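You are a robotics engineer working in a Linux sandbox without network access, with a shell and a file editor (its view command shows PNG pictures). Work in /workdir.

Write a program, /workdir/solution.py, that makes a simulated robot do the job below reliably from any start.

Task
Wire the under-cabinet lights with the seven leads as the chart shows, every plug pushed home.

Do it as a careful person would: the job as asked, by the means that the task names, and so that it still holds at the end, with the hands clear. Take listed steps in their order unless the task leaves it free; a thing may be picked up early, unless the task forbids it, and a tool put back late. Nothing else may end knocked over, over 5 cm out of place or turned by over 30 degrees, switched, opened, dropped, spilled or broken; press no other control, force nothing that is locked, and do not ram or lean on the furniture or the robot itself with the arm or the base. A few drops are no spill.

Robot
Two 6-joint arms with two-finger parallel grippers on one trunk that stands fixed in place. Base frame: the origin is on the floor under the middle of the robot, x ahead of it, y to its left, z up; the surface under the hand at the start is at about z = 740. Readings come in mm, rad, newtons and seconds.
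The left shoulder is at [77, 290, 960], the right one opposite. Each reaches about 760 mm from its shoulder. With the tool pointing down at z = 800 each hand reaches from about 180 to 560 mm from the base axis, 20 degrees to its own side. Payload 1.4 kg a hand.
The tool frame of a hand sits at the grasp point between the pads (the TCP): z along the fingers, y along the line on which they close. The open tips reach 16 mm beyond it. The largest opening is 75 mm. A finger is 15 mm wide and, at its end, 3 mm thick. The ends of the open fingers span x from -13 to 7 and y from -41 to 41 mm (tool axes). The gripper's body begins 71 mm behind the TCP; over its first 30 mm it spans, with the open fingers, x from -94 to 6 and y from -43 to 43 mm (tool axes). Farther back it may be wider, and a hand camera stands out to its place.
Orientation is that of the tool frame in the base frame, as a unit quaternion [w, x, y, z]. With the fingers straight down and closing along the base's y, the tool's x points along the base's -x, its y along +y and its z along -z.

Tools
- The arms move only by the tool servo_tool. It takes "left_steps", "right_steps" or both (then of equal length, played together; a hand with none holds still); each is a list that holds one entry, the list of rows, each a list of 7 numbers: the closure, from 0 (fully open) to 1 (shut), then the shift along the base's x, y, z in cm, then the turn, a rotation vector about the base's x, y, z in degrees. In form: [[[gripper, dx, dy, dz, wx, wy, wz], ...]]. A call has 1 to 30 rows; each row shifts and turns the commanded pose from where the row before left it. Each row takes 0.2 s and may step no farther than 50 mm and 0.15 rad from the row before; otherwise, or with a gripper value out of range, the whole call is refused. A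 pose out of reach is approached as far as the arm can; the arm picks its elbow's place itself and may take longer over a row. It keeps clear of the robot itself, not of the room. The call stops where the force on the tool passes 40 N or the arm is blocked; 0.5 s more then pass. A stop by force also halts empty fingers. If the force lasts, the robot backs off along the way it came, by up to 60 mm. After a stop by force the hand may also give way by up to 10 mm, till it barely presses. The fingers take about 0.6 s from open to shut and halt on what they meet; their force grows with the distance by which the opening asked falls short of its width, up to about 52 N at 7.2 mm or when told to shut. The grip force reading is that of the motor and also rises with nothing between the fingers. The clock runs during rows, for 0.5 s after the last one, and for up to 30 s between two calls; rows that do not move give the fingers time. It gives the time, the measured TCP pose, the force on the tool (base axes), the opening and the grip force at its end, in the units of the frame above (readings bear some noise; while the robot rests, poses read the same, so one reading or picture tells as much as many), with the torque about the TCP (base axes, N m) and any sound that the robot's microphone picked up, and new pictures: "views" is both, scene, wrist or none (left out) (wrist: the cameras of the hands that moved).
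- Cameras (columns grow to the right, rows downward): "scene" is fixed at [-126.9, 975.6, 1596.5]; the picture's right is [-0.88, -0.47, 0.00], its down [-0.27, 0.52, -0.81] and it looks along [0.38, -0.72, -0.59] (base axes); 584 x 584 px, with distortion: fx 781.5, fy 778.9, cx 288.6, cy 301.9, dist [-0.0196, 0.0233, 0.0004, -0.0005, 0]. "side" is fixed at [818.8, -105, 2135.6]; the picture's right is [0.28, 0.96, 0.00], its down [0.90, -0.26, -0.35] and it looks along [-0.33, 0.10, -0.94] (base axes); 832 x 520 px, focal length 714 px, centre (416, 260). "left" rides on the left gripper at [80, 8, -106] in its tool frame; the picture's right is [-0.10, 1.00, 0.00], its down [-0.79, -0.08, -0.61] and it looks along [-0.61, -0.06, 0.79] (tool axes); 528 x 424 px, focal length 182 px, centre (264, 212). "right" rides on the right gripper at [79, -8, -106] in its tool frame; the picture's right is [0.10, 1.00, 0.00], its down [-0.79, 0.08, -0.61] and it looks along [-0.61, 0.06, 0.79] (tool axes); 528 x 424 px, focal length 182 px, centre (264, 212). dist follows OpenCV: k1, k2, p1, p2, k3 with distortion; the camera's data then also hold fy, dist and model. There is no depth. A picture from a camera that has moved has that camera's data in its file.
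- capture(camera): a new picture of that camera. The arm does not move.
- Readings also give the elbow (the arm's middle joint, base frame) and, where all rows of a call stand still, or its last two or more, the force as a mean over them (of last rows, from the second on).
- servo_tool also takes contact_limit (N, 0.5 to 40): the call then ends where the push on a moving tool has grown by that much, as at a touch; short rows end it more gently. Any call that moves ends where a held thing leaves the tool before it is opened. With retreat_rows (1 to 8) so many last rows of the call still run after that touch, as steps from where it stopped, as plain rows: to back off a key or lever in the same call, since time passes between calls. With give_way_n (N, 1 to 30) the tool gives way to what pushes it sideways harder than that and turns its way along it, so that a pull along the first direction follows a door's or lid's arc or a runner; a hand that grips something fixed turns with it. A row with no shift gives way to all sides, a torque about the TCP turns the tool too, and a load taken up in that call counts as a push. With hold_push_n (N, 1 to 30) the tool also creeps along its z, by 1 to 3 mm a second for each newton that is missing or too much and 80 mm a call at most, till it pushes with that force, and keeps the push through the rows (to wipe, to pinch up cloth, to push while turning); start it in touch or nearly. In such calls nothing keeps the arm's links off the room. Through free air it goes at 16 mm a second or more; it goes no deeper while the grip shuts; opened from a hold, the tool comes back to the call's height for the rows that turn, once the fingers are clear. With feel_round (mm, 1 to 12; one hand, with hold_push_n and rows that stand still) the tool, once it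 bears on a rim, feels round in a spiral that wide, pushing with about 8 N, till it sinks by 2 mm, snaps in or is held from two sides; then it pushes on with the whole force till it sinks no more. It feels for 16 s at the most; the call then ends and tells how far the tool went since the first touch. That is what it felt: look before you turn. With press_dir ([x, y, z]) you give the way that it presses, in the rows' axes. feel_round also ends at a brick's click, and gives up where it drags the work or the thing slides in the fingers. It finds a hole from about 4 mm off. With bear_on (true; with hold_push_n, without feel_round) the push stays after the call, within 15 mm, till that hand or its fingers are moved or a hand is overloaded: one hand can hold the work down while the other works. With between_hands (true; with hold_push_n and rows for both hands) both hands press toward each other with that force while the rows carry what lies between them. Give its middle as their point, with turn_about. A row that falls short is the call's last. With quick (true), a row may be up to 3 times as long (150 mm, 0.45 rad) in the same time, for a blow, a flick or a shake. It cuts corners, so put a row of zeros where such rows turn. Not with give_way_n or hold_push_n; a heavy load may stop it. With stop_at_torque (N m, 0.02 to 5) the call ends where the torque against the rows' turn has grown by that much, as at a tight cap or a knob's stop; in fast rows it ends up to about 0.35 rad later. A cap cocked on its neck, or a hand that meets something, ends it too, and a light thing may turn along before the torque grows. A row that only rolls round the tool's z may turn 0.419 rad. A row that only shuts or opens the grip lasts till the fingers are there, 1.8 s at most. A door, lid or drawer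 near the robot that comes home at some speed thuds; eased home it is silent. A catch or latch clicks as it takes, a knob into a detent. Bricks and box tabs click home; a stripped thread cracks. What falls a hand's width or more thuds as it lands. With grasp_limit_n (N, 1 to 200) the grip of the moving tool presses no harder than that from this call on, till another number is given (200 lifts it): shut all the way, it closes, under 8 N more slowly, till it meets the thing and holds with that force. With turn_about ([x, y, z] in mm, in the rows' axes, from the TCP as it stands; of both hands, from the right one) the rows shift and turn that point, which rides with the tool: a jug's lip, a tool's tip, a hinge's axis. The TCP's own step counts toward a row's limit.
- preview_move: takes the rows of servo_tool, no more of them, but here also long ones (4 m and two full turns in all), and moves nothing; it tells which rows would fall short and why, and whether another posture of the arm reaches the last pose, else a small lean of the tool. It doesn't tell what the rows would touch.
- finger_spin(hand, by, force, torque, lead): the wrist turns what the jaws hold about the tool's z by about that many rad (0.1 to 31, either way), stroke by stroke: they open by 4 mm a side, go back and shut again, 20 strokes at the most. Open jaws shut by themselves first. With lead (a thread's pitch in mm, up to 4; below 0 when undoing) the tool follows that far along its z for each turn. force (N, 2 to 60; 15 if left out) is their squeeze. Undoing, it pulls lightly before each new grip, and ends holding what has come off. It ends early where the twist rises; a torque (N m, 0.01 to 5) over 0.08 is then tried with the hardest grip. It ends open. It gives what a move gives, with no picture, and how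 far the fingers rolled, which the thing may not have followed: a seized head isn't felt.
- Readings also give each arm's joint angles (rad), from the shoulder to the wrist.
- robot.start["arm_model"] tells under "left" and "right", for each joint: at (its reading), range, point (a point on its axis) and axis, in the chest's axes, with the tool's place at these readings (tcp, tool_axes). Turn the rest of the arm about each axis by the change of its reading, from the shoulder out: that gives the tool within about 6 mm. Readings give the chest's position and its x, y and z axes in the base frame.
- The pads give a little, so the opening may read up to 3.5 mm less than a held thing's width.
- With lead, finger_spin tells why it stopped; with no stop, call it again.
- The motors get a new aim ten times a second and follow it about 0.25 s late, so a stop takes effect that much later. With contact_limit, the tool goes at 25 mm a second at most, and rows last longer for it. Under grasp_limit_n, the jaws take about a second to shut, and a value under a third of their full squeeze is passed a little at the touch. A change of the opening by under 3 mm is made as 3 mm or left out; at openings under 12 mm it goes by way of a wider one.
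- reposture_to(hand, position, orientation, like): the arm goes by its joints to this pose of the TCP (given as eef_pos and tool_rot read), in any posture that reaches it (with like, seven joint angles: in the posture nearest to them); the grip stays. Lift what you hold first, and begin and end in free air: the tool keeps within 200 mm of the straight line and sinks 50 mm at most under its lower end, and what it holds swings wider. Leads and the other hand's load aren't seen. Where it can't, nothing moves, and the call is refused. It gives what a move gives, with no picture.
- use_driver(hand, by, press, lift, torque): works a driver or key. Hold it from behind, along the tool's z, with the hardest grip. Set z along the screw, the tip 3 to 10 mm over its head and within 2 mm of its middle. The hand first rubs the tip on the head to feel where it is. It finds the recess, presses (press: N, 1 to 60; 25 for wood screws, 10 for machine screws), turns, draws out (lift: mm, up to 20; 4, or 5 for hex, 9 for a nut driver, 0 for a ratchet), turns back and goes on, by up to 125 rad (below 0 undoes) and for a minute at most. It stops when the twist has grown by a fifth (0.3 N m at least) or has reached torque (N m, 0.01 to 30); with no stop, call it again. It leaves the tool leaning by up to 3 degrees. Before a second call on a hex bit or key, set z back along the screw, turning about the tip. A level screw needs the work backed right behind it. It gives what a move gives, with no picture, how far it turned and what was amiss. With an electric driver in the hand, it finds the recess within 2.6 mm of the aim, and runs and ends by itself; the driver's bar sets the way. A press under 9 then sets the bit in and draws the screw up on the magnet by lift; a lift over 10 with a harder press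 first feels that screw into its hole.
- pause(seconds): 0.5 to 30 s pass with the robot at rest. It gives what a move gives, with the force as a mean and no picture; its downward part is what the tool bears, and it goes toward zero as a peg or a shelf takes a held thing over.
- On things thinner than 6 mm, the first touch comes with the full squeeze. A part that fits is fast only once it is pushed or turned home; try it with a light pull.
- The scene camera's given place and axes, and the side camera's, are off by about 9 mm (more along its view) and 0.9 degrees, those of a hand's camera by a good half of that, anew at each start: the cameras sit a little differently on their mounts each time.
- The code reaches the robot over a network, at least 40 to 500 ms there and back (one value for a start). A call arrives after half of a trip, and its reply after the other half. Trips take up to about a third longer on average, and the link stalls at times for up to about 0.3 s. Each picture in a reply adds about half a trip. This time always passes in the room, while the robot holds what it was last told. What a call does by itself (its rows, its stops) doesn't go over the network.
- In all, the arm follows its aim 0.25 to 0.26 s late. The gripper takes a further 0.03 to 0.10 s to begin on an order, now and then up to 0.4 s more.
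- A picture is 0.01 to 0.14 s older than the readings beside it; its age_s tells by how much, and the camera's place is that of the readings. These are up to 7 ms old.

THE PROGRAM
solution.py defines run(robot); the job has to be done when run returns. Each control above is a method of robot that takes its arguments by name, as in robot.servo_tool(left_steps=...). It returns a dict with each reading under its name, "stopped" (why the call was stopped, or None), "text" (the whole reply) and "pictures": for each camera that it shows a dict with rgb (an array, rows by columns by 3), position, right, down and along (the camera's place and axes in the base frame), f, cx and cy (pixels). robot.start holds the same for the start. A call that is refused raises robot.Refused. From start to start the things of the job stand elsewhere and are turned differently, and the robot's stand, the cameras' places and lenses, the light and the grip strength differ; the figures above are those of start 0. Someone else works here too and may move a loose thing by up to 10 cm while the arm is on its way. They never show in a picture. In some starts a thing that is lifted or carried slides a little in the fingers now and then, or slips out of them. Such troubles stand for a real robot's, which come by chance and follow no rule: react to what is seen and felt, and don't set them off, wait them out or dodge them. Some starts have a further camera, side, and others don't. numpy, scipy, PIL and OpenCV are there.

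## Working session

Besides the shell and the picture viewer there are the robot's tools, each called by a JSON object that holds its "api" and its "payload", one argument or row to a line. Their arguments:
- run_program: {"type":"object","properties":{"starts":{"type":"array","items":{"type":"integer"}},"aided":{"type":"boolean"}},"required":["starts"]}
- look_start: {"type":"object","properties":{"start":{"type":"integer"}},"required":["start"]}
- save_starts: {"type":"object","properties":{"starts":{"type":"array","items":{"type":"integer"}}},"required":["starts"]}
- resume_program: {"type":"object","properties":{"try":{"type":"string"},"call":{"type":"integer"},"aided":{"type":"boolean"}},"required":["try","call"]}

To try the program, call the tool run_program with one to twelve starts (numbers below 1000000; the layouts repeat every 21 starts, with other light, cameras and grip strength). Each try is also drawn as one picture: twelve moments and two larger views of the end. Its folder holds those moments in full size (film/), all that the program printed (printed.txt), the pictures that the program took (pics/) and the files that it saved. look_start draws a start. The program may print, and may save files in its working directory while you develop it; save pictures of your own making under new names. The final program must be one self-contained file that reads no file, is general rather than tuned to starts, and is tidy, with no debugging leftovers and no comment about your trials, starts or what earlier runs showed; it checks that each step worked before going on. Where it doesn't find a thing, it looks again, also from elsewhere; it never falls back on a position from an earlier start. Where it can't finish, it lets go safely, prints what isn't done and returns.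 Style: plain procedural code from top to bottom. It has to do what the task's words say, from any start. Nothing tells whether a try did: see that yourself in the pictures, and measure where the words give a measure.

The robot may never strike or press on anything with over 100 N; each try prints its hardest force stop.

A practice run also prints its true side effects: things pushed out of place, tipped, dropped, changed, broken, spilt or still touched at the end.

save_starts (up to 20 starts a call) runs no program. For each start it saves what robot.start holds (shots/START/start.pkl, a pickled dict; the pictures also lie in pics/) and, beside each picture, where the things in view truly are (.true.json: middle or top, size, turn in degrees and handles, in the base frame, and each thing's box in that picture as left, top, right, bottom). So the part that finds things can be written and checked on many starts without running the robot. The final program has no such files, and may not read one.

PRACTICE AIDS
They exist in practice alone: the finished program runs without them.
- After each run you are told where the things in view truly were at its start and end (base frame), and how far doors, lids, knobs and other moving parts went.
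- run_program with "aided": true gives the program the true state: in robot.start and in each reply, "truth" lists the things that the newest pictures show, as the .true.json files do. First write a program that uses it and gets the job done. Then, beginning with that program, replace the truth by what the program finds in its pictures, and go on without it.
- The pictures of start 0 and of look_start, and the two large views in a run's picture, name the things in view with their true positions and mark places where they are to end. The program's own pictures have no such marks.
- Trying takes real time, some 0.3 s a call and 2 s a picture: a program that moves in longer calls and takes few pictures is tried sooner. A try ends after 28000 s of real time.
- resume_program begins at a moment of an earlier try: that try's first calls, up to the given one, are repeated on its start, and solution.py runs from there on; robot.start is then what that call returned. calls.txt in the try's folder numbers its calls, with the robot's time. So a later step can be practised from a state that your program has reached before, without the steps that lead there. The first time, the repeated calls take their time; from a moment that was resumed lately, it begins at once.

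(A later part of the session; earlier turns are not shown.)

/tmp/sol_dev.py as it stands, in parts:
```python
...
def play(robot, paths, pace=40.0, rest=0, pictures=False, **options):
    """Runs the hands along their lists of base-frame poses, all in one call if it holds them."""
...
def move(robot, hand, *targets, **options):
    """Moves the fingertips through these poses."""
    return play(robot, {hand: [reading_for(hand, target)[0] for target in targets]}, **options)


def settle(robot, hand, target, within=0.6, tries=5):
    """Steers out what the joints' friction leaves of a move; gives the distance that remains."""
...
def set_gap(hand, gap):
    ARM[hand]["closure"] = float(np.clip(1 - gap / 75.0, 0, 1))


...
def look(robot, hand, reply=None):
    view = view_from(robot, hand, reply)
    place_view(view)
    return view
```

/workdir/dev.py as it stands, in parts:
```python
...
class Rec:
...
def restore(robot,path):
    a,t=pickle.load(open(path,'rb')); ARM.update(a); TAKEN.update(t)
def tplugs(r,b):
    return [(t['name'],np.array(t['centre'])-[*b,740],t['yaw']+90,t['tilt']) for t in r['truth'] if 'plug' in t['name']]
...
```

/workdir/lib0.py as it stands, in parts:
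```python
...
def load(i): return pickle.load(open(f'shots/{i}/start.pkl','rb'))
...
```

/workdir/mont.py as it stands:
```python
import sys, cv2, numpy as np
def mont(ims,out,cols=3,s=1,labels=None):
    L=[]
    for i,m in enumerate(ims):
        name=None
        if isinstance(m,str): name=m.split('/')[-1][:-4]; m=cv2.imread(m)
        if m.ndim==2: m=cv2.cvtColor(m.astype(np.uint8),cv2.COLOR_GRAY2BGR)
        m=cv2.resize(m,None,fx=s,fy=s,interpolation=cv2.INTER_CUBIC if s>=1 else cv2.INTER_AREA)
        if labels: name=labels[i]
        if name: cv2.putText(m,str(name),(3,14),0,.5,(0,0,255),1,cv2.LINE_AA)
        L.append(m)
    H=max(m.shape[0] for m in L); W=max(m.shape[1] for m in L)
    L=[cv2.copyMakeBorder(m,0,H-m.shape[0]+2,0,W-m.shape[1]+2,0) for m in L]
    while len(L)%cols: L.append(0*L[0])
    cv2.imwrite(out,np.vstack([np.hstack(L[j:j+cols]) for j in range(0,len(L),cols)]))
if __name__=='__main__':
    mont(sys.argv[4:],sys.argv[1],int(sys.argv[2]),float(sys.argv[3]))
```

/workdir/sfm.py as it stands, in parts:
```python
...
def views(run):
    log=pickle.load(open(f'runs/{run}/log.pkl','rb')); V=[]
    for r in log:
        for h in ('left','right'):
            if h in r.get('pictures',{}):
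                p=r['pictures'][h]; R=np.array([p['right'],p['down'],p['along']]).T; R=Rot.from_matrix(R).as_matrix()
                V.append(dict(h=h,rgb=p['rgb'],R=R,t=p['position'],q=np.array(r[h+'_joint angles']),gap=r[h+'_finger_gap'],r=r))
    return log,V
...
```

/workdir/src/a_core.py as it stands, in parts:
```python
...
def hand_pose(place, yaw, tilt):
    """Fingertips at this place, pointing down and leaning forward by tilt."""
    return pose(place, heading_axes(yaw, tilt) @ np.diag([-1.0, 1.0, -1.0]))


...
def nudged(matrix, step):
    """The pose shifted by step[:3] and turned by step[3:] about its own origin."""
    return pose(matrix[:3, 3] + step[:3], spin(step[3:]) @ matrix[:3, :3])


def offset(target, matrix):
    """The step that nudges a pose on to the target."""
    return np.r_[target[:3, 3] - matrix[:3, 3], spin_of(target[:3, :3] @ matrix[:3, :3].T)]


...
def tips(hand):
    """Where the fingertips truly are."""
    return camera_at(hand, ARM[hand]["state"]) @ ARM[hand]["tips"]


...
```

View /workdir/v/a.png

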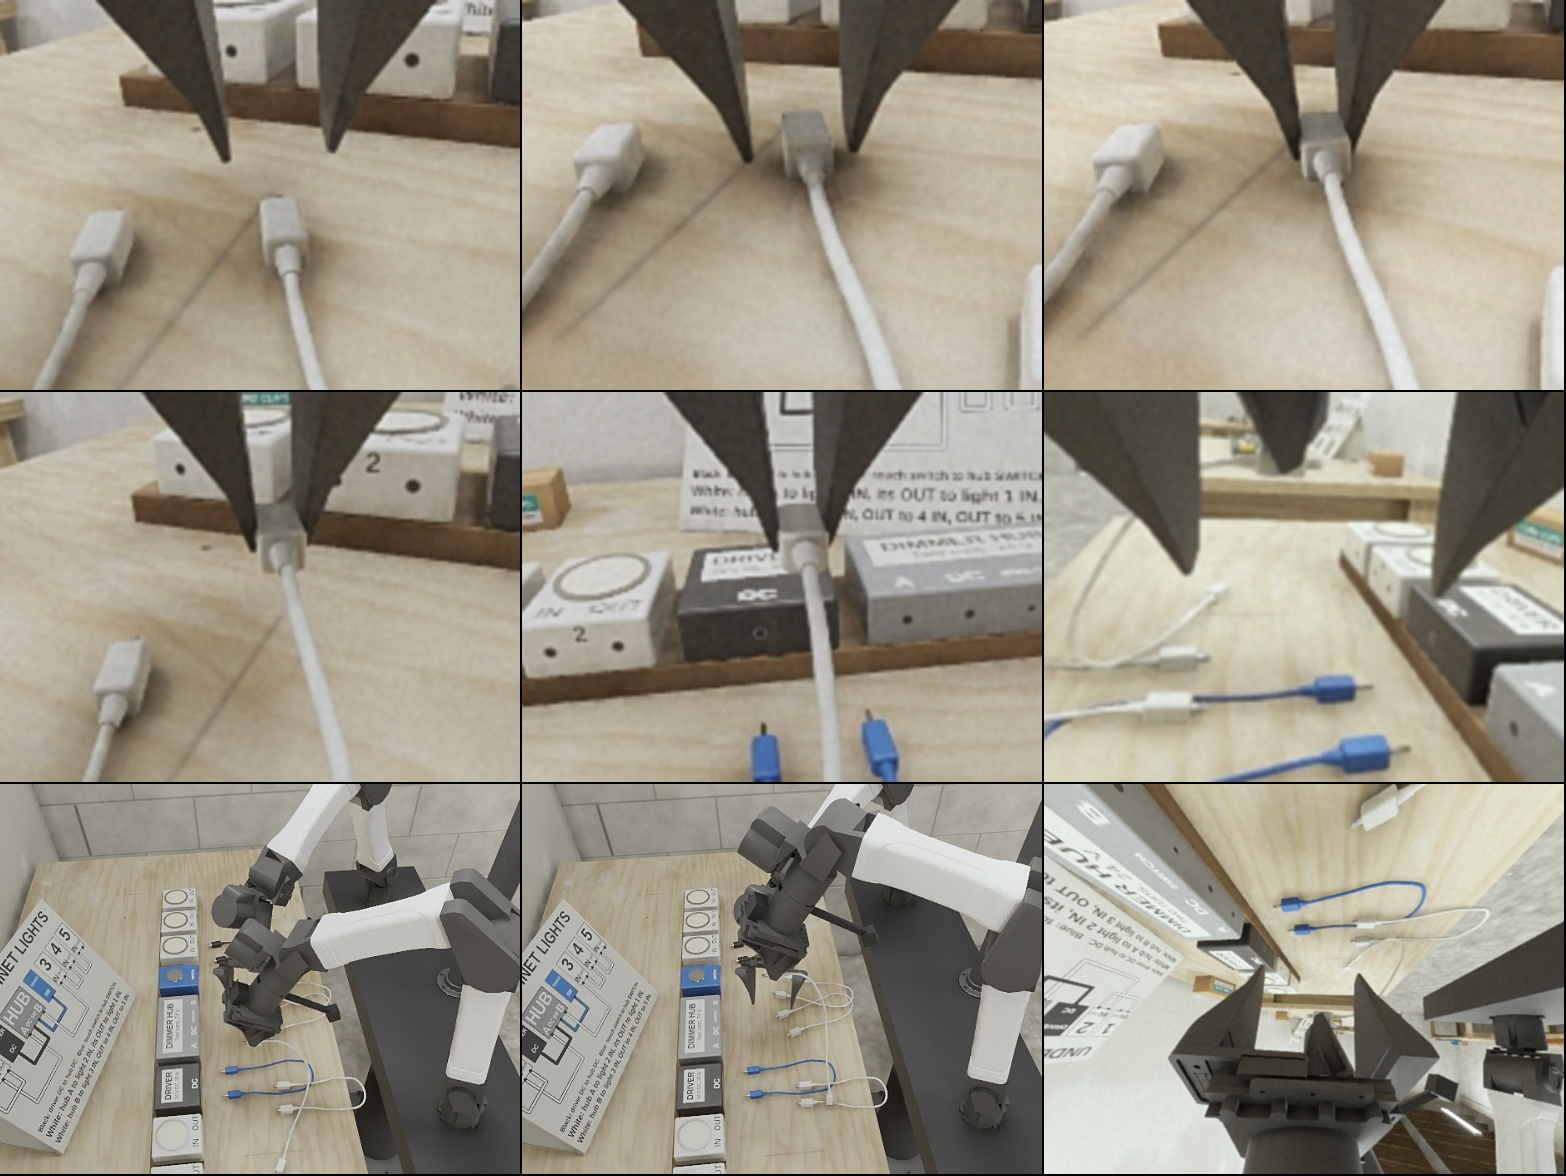

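```bash
cd /workdir
cat > solution.py <<'E'
import sys; sys.path.insert(0,'/workdir')
from dev import *
def run(robot):
    robot=Rec(robot); restore(robot,'/workdir/runs/004_start11/state18.pkl'); b=(511.3,5.0); h='left'; out=[]
    y=SOCKETS['2 OUT']
    def at(d,dy=0,dz=0): return hand_pose([d-23.3,y+dy,SOCKET_Z-4+dz],0,30)
    def st(tag):
        r=robot.last; p=tips(h)[:3,3]-at(0)[:3,3]; print(robot.n,tag,r['t'],p,'aim',offset(ARM[h]['aim'],ARM[h]['tool'])[:3],'F',r[h+'_contact_force'],r[h+'_finger_gap'],(r['stopped'] or '')[:70],[l for l in r['text'].split('\n') if not l.startswith(('left','right','chest','t:','stopped'))])
    r=move(robot,h,at(-25,0,10),pictures=True); out.append(look(robot,h,r))
    for dy,dz in ((0,0),(1.5,0),(-1.5,0),(0,1.5),(0,-1.5),(3,0),(0,-3)):
        print('---',dy,dz)
        move(robot,h,at(-12,dy,dz)); settle(robot,h,at(-12,dy,dz))
        if dy==dz==0: out.append(look(robot,h))
        move(robot,h,at(-3,dy,dz)); settle(robot,h,at(-3,dy,dz),.5,6); st('front')
        if dy==dz==0: out.append(look(robot,h))
        for k in range(5):
            play(robot,{h:[nudged(ARM[h]['aim'],np.r_[5.,0,0,0,0,0])]},pace=2.5,rest=2); st('push')
            if tips(h)[0,3]-at(0)[0,3]<1.5 and k>=2: break
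        out.append(look(robot,h)); print([p for p in tplugs(robot.last,b) if p[1][2]>20])
        for k in range(3):
            r=move(robot,h,at(-20,dy,dz),pace=4); st('pull')
            if not r['stopped']: break
    pickle.dump(out,open('views.pkl','wb'))
E
```

```text
(no output)
```

{"api": "resume_program", "payload": {
  "try": "004_start11",
  "call": 18,
  "aided": true
}}

```text
start 11: the program ran to its end; ended at 145 s after 116 calls; force stops 0; side effects: uc white0 lead b is still touched; picture: runs/005_start11/film.png
truly, at the start (base frame, mm): white lead middle [303.0, 254.0, 743.0]; white plug middle [379.0, 325.0, 747.0], turned -64.0 degrees; white plug middle [406.0, 271.0, 747.0], turned -63.0 degrees; white lead middle [242.0, 177.0, 744.0]; white plug middle [345.0, 203.0, 747.0], turned -92.0 degrees; white plug middle [343.0, 146.0, 747.0], turned -92.0 degrees; blue lead middle [343.0, 123.0, 743.0]; blue plug middle [448.0, 157.0, 747.0], turned -88.0 degrees; blue plug middle [450.0, 97.0, 747.0], turned -88.0 degrees; white lead middle [266.0, -60.0, 743.0]; white plug middle [349.0, 3.0, 747.0], turned -68.0 degrees; white plug middle [370.0, -51.0, 747.0], turned -71.0 degrees; white lead middle [262.0, -106.0, 745.0]; white plug middle [369.0, -112.0, 747.0], turned -108.0 degrees; white plug middle [347.0, -168.0, 747.0], turned -110.0 degrees; black lead middle [356.0, -289.0, 743.0]
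truly, at the end (base frame, mm): white lead middle [348.0, 243.0, 753.0]; white plug middle [393.0, 340.0, 747.0], turned -44.0 degrees; white plug middle [467.0, 245.0, 775.0], turned -89.0 degrees; white lead middle [242.0, 174.0, 743.0]; white plug middle [344.0, 202.0, 747.0], turned -88.0 degrees; white plug middle [343.0, 146.0, 747.0], turned -92.0 degrees; blue lead middle [343.0, 123.0, 743.0]; blue plug middle [448.0, 157.0, 747.0], turned -88.0 degrees; blue plug middle [450.0, 97.0, 747.0], turned -88.0 degrees; white lead middle [266.0, -60.0, 743.0]; white plug middle [349.0, 3.0, 747.0], turned -68.0 degrees; white plug middle [370.0, -51.0, 747.0], turned -71.0 degrees; white lead middle [262.0, -106.0, 745.0]; white plug middle [369.0, -112.0, 747.0], turned -108.0 degrees; white plug middle [347.0, -168.0, 747.0], turned -110.0 degrees; black lead middle [356.0, -289.0, 743.0]
0.49  1.04] F [1.1, 0.1, 0.1] 13.1  []
--- -1.5 0
45 front 69.8 [-3.99 -0.83 -1.38] aim [ 2.25 -2.16  3.39] F [1.3, 0.1, -0.4] 13.1  []
46 push 71.3 [-0.91 -1.72  0.7 ] aim [ 4.15 -1.26  1.29] F [-1.1, 0.3, -0.2] 13.1  []
47 push 72.8 [-0.28 -1.96  1.47] aim [ 8.25 -0.96  0.59] F [-2.3, 0.5, 1.3] 13.1  []
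48 push 74.2 [ 0.33 -1.66  1.41] aim [12.45 -1.26  0.69] F [-3.9, -0.2, 4.0] 13.1  []
[('white plug', array([-22.3, 238. ,  43. ]), 1.0, 88)]
50 pull 76.9 [-22.71  -0.94  -2.92] aim [ 2.61 -0.54  2.98] F [-0.3, -0.6, 0.1] 13.1  []
--- 0 1.5
63 front 88.1 [-3.53  0.35  0.78] aim [ 3.28 -0.26  3.92] F [0.0, -0.1, -0.4] 13.1  []
64 push 89.5 [-0.39  0.12  3.74] aim [5.08 0.04 0.92] F [-1.3, 0.2, -0.8] 13.1  []
65 push 91.0 [0.49 0.91 1.23] aim [ 8.98 -0.76  3.52] F [-1.4, 0.3, -0.6] 13.1  []
66 push 92.4 [0.76 1.22 1.5 ] aim [13.48 -1.06  3.32] F [-3.2, -0.1, 1.3] 13.1  []
[('white plug', array([-23.3, 238. ,  43. ]), 0.0, 88)]
68 pull 95.1 [-22.64   0.55  -1.24] aim [ 2.54 -0.54  2.82] F [0.7, -0.7, -0.5] 13.1  []
--- 0 -1.5
79 front 104.5 [-2.82 -0.31 -1.64] aim [1.59 0.83 1.77] F [-0.1, 0.2, -0.2] 13.1  []
80 push 106.0 [0.16 0.37 0.56] aim [ 3.49  0.13 -0.43] F [-1.0, -0.1, 1.1] 13.1  []
81 push 107.4 [0.38 0.91 0.88] aim [ 8.09 -0.27 -0.63] F [-2.6, 0.2, 2.5] 13.1  []
82 push 108.9 [0.98 0.92 1.15] aim [12.29 -0.27 -0.83] F [-4.1, -0.7, 4.8] 13.1  []
[('white plug', array([-22.3, 238. ,  43. ]), 1.0, 88)]
84 pull 111.5 [-21.61   1.1   -3.63] aim [ 1.55 -1.2   2.12] F [2.1, -0.3, -1.2] 13.1  []
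--- 3 0
94 front 120.4 [-2.72  3.18 -0.29] aim [2.12 0.68 0.91] F [-0.3, 0.4, -0.4] 13.1  []
95 push 121.8 [-0.84  2.87  0.05] aim [5.12 0.98 0.61] F [-0.7, 0.4, -0.4] 13.1  []
96 push 123.3 [-0.77  2.84 -2.06] aim [9.82 0.98 2.81] F [-1.8, 0.0, 0.7] 13.1  []
97 push 124.7 [-0.56  3.24 -5.18] aim [14.32  0.68  6.01] F [-2.9, -0.1, 0.2] 13.1  []
[('white plug', array([-24.3, 242. ,  35. ]), 0.0, 87)]
99 pull 127.4 [-22.65   2.93  -3.25] aim [2.53 0.09 3.32] F [0.3, 0.8, -1.0] 13.1  []
--- 0 -3
111 front 137.6 [-3.08  0.09 -3.53] aim [2.75 0.72 3.92] F [0.5, 0.0, -1.2] 13.1  []
112 push 139.0 [0.67 0.38 0.51] aim [ 3.95  0.42 -0.18] F [-0.9, 0.7, 1.1] 13.1  []
113 push 140.5 [0.87 0.68 0.69] aim [ 8.55  0.22 -0.28] F [-3.2, 0.1, 2.3] 13.1  []
114 push 141.9 [1.28 0.93 0.65] aim [12.85  0.02 -0.18] F [-4.6, 0.9, 4.8] 13.1  []
[('white plug', array([-22.3, 238. ,  43. ]), 1.0, 88)]
116 pull 144.6 [-21.49  -0.11  -6.24] aim [1.4  0.02 3.26] F [0.3, -0.2, 0.8] 13.1  []
```

```bash
cd /workdir; R=runs/005_start11; head -15 $R/printed.txt | cut -c1-200; python3 - <<'E'
import pickle,numpy as np,glob,cv2
from mont import mont
V=pickle.load(open('runs/005_start11/views.pkl','rb'))
ims=[np.clip(v['image'][150:240,210:330][::-1,::-1,::-1],0,255).astype(np.uint8) for v in V]
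mont([ims[i] for i in (0,1,2,3)],'v/a.png',4,3.4)
E
cat > solution.py <<'E'
import sys; sys.path.insert(0,'/workdir')
from dev import *
def run(robot):
    robot=Rec(robot); restore(robot,'/workdir/runs/004_start11/state18.pkl'); b=(511.3,5.0); h='left'; out=[]
    y=SOCKETS['2 OUT']
    def at(d,dy=0,dz=0): return hand_pose([d-23.3,y+dy,SOCKET_Z-4+dz],0,30)
    def st(tag):
        r=robot.last; p=offset(tips(h),at(0)); print(robot.n,tag,r['t'],p[:3],np.degrees(p[3:]),'aim',offset(ARM[h]['aim'],ARM[h]['tool'])[:3],'F',r[h+'_contact_force'],r[h+'_finger_gap'],(r['stopped'] or ''),[l for l in r['text'].split('\n') if not l.startswith(('left','right','chest','t:','stopped'))])
    r=move(robot,h,at(-25,0,10),pictures=True); out.append(look(robot,h,r))
    move(robot,h,at(-3,.8,.8)); settle(robot,h,at(-3,.8,.8),.8,3); st('front')
    for k in range(2):
        play(robot,{h:[nudged(ARM[h]['aim'],np.r_[5.,0,0,0,0,0])]},pace=2.5,rest=2); st('push')
    for f in (5,10,15,20,25,30):
        play(robot,{h:[ARM[h]['aim']]},rest=7,hold_push_n=f,press_dir=[1,0,0],pictures=True); st(f'hold {f}'); print([p for p in tplugs(robot.last,b) if p[1][2]>20])
    play(robot,{h:[ARM[h]['aim']]},rest=4); st('rest')
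    out.append(look(robot,h))
    set_gap(h,30); play(robot,{h:[ARM[h]['aim']]},rest=4); st('open')
    out.append(look(robot,h))
    ARM[h]['aim']=ARM[h]['tool']; move(robot,h,at(-20,0,50)); st('up'); out.append(look(robot,h)); print([p for p in tplugs(robot.last,b) if p[1][2]>20])
    pickle.dump(out,open('views.pkl','wb'))
E
```

```text
--- 0 0
14 front 38.4 [-3.42 -0.28 -1.13] aim [ 0.78 -0.76  2.65] F [0.0, -0.3, -0.2] 13.1  []
16 push 40.1 [-0.81 -0.88  0.76] aim [ 2.88 -0.26  0.65] F [-0.6, -0.2, 0.3] 13.1  []
17 push 41.6 [ 0.35 -0.    1.03] aim [ 6.58 -1.16  0.45] F [-2.1, 0.2, 1.5] 13.1  []
18 push 43.0 [1.03 0.62 1.12] aim [10.68 -1.76  0.45] F [-4.4, 0.2, 2.0] 13.1  []
[('white plug', array([-22.3, 238. ,  43. ]), 1.0, 88)]
20 pull 45.7 [-22.55   1.56  -2.95] aim [ 2.58 -0.64  3.03] F [2.9, 0.6, -1.2] 13.1  []
--- 1.5 0
28 front 52.5 [-3.06  1.35  0.09] aim [ 2.07  0.18 -0.14] F [-2.0, -0.2, 0.2] 13.1  []
29 push 54.0 [0.77 0.21 0.57] aim [ 3.17  1.28 -0.64] F [-1.6, 0.3, 1.6] 13.1  []
30 push 55.4 [0.9  0.39 0.83] aim [ 7.77  1.08 -0.84] F [-3.3, -0.5, 1.7] 13.1  []
31 push 56.9 [1.17 0.41 1.24] aim [12.27  1.08 -1.14] F [-4.7, 0.1, 4.3] 13.1  []
[('white plug', array([-22.3, 238. ,  43. ]), 0.0, 88)]
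33 pull 59.6 [-21.12   1.95  -1.01] aim [ 1.09 -0.49  1.04] F [1.1, 0.1, 0.1] 13.1  []
--- -1.5 0
```

View /workdir/v/a.png

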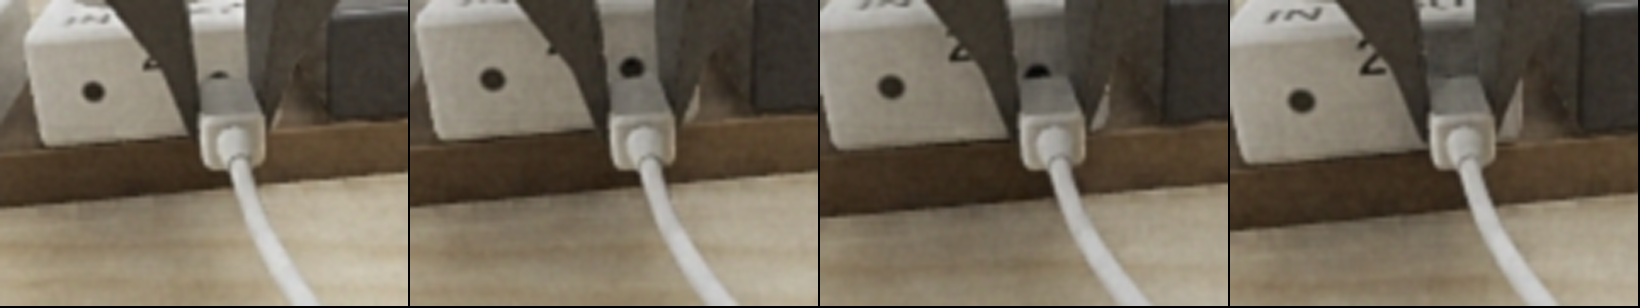

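{"api": "resume_program", "payload": {
  "try": "004_start11",
  "call": 18,
  "aided": true
}}

```text
start 11: the program ran to its end; ended at 54 s after 19 calls; force stops 0; side effects: none; picture: runs/006_start11/film.png
truly, at the start (base frame, mm): white lead middle [303.0, 254.0, 743.0]; white plug middle [379.0, 325.0, 747.0], turned -64.0 degrees; white plug middle [406.0, 271.0, 747.0], turned -63.0 degrees; white lead middle [242.0, 177.0, 744.0]; white plug middle [345.0, 203.0, 747.0], turned -92.0 degrees; white plug middle [343.0, 146.0, 747.0], turned -92.0 degrees; blue lead middle [343.0, 123.0, 743.0]; blue plug middle [448.0, 157.0, 747.0], turned -88.0 degrees; blue plug middle [450.0, 97.0, 747.0], turned -88.0 degrees; white lead middle [266.0, -60.0, 743.0]; white plug middle [349.0, 3.0, 747.0], turned -68.0 degrees; white plug middle [370.0, -51.0, 747.0], turned -71.0 degrees; white lead middle [262.0, -106.0, 745.0]; white plug middle [369.0, -112.0, 747.0], turned -108.0 degrees; white plug middle [347.0, -168.0, 747.0], turned -110.0 degrees; black lead middle [356.0, -289.0, 743.0]
truly, at the end (base frame, mm): white lead middle [363.0, 224.0, 745.0]; white plug middle [389.0, 336.0, 747.0], turned -34.0 degrees; white plug middle [478.0, 248.0, 747.0], turned -62.0 degrees; white lead middle [242.0, 174.0, 743.0]; white plug middle [344.0, 202.0, 747.0], turned -88.0 degrees; white plug middle [343.0, 146.0, 747.0], turned -92.0 degrees; blue lead middle [343.0, 123.0, 743.0]; blue plug middle [448.0, 157.0, 747.0], turned -88.0 degrees; blue plug middle [450.0, 97.0, 747.0], turned -88.0 degrees; white lead middle [266.0, -60.0, 743.0]; white plug middle [349.0, 3.0, 747.0], turned -68.0 degrees; white plug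 middle [370.0, -51.0, 747.0], turned -71.0 degrees; white lead middle [262.0, -106.0, 745.0]; white plug middle [369.0, -112.0, 747.0], turned -108.0 degrees; white plug middle [347.0, -168.0, 747.0], turned -110.0 degrees; black lead middle [356.0, -289.0, 743.0]
5 front 31.3 [-3.54  1.25 -0.54] [ 0.07  0.22 -0.  ] aim [1.96 0.26 2.6 ] F [0.3, -0.2, 0.0] 13.1  []
6 push 32.7 [ 0.6  -0.11  1.01] [-0.35  0.22 -0.23] aim [2.76 1.56 1.  ] F [-1.1, -0.4, 0.8] 13.1  []
7 push 34.2 [ 0.72 -0.3   1.49] [-0.28  1.29 -0.22] aim [7.36 1.76 0.6 ] F [-2.0, 0.3, 1.0] 13.1  []
8 hold 5 36.4 [ 1.86 -0.3   1.95] [-0.04  3.08 -0.18] aim [5.76 1.76 0.3 ] F [-4.2, 0.2, 4.0] 13.1  []
[('white plug', array([-22.3, 238. ,  43. ]), 1.0, 87)]
9 hold 10 38.7 [3.5  0.21 3.17] [ 0.23  6.03 -0.38] aim [ 3.46  1.36 -0.6 ] F [-8.2, -0.5, 6.4] 13.1  []
[('white plug', array([-21.3, 238. ,  44. ]), 0.0, 84)]
10 hold 15 41.0 [4.63 0.1  4.23] [ 0.54 10.28 -0.58] aim [ 1.36  1.56 -1.2 ] F [-12.7, -0.5, 11.8] 13.1  []
[('white plug', array([-20.3, 238. ,  46. ]), 0.0, 79)]
11 hold 20 43.4 [5.71 0.45 5.59] [ 0.77 15.51 -0.67] aim [-0.84  1.36 -1.9 ] F [-16.3, -0.8, 14.5] 13.1  []
[('white plug', array([-20.3, 238. ,  48. ]), 0.0, 74)]
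12 hold 25 45.7 [4.92 0.6  7.78] [ 1.08 22.21 -0.98] aim [-1.34  1.36 -3.1 ] F [-20.7, 1.3, 15.5] 13.1  []
[('white plug', array([-21.3, 238. ,  50. ]), 0.0, 67)]
13 hold 30 48.0 [-14.85   0.77  14.2 ] [ 1.11 34.3  -1.11] aim [0. 0. 0.] F [2.8, -0.7, -0.1] 13.1 stopped in row 8 (left hand): the arm was blocked (hand on something outside); the commanded pose is now the measured one ['stops so far: 1']
[('white plug', array([-38.3, 239. ,  54. ]), 0.0, 56)]
14 rest 49.7 [-2.85 -0.43 10.91] [ 0.79 31.46 -1.19] aim [-11.6   1.1   2.7] F [0.1, -0.3, 1.0] 13.1  ['stops so far: 1']
16 open 51.8 [-3.64 -2.56 10.59] [ 0.59 31.23 -1.25] aim [-12.2   3.    2.4] F [0.2, -0.3, 0.5] 29.8  ['stops so far: 1']
18 up 53.6 [-12.33   2.58  49.32] [ 0.44 -1.66  0.33] aim [-7.19 -2.52  0.59] F [2.2, 0.4, 0.1] 30.1  ['stops so far: 1']
[]
```

```bash
cd /workdir; ls; wc -l src/*; cat dev.py; cat build.py; cat solution.py
```

```text
__pycache__
bfit.pkl
bfit.py
bfit2.pkl
build.py
dev.py
exp.py
kfit.py
kfit2.py
kin.py
lib0.py
mont.py
pfit.py
pics
runs
sfm.py
shots
solution.py
src
start0
t1.py
t2.py
v
  234 src/a_core.py
  267 src/b_batten.py
   60 src/c_motion.py
  561 total
import sys,pickle,time; sys.path.insert(0,'/workdir')
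import numpy as np, cv2, build
np.set_printoptions(suppress=True,linewidth=200,precision=2)
S=build.module(); globals().update({k:v for k,v in S.__dict__.items() if k[0]!='_'})
class Rec:
    def __init__(s,robot): s.r=robot; s.start=robot.start; s.Refused=robot.Refused; s.log=[('start',{},robot.start)]; s.n=0
    def __getattr__(s,k):
        f=getattr(s.r,k)
        def g(**a):
            r=f(**a); s.n+=1; s.log.append((k,a,r)); s.last=r; return r
        return g
def boot(robot):
    set_up_arms(robot.start); V={h:[] for h in HANDS}
    for k,(x,y,z,yaw,tilt) in enumerate([(380,130,900,0,10),(330,300,900,0,-5),(400,400,860,15,25),(400,200,850,-20,35),(330,330,930,-30,0)]):
        r=play(robot,{h:[hand_pose([x,SIDE[h]*y,z],SIDE[h]*yaw,tilt)] for h in HANDS},rest=1,pictures=True)
        for h in HANDS:
            v=view_from(robot,h,r); V[h].append(v)
            if not ARM[h]['sightings']: first_sighting(v)
            else: place_view(v)
    for h in HANDS: print(h,[v['matched'] for v in V[h]],measure_fingertips(h,V[h]),ARM[h]['errors'][:3])
    return V
def snap(robot): pickle.dump((ARM,dict(TAKEN)),open(f'state{robot.n}.pkl','wb')); print('snap',robot.n)
def restore(robot,path):
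    a,t=pickle.load(open(path,'rb')); ARM.update(a); TAKEN.update(t)
def tplugs(r,b):
    return [(t['name'],np.array(t['centre'])-[*b,740],t['yaw']+90,t['tilt']) for t in r['truth'] if 'plug' in t['name']]
def say(robot,h,tag=''):
    r=robot.last; print(robot.n,tag,'t',r.get('t'),'tips',tips(h)[:3,3],'aim-tool',offset(ARM[h]['aim'],ARM[h]['tool'])[:3],'F',r[h+'_contact_force'],'gap',r[h+'_finger_gap'],r[h+'_grip_force'],r['stopped'],{k:v for k,v in r.items() if not any(s in k for s in('left','right','chest','pictures','text','truth','stopped')) and k!='t'})
import glob,sys
def text(upto='z'): return ''.join(open(f).read() for f in sorted(glob.glob('/workdir/src/*.py')) if f.split('/')[-1][0]<=upto)
def module(upto='z'):
    import types; m=types.ModuleType('sol'); src=text(upto); open('/tmp/sol_dev.py','w').write(src); exec(compile(src,'/tmp/sol_dev.py','exec'),m.__dict__); return m
import sys; sys.path.insert(0,'/workdir')
from dev import *
def run(robot):
    robot=Rec(robot); restore(robot,'/workdir/runs/004_start11/state18.pkl'); b=(511.3,5.0); h='left'; out=[]
    y=SOCKETS['2 OUT']
    def at(d,dy=0,dz=0): return hand_pose([d-23.3,y+dy,SOCKET_Z-4+dz],0,30)
    def st(tag):
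        r=robot.last; p=offset(tips(h),at(0)); print(robot.n,tag,r['t'],p[:3],np.degrees(p[3:]),'aim',offset(ARM[h]['aim'],ARM[h]['tool'])[:3],'F',r[h+'_contact_force'],r[h+'_finger_gap'],(r['stopped'] or ''),[l for l in r['text'].split('\n') if not l.startswith(('left','right','chest','t:','stopped'))])
    r=move(robot,h,at(-25,0,10),pictures=True); out.append(look(robot,h,r))
    move(robot,h,at(-3,.8,.8)); settle(robot,h,at(-3,.8,.8),.8,3); st('front')
    for k in range(2):
        play(robot,{h:[nudged(ARM[h]['aim'],np.r_[5.,0,0,0,0,0])]},pace=2.5,rest=2); st('push')
    for f in (5,10,15,20,25,30):
        play(robot,{h:[ARM[h]['aim']]},rest=7,hold_push_n=f,press_dir=[1,0,0],pictures=True); st(f'hold {f}'); print([p for p in tplugs(robot.last,b) if p[1][2]>20])
    play(robot,{h:[ARM[h]['aim']]},rest=4); st('rest')
    out.append(look(robot,h))
    set_gap(h,30); play(robot,{h:[ARM[h]['aim']]},rest=4); st('open')
    out.append(look(robot,h))
    ARM[h]['aim']=ARM[h]['tool']; move(robot,h,at(-20,0,50)); st('up'); out.append(look(robot,h)); print([p for p in tplugs(robot.last,b) if p[1][2]>20])
    pickle.dump(out,open('views.pkl','wb'))
```

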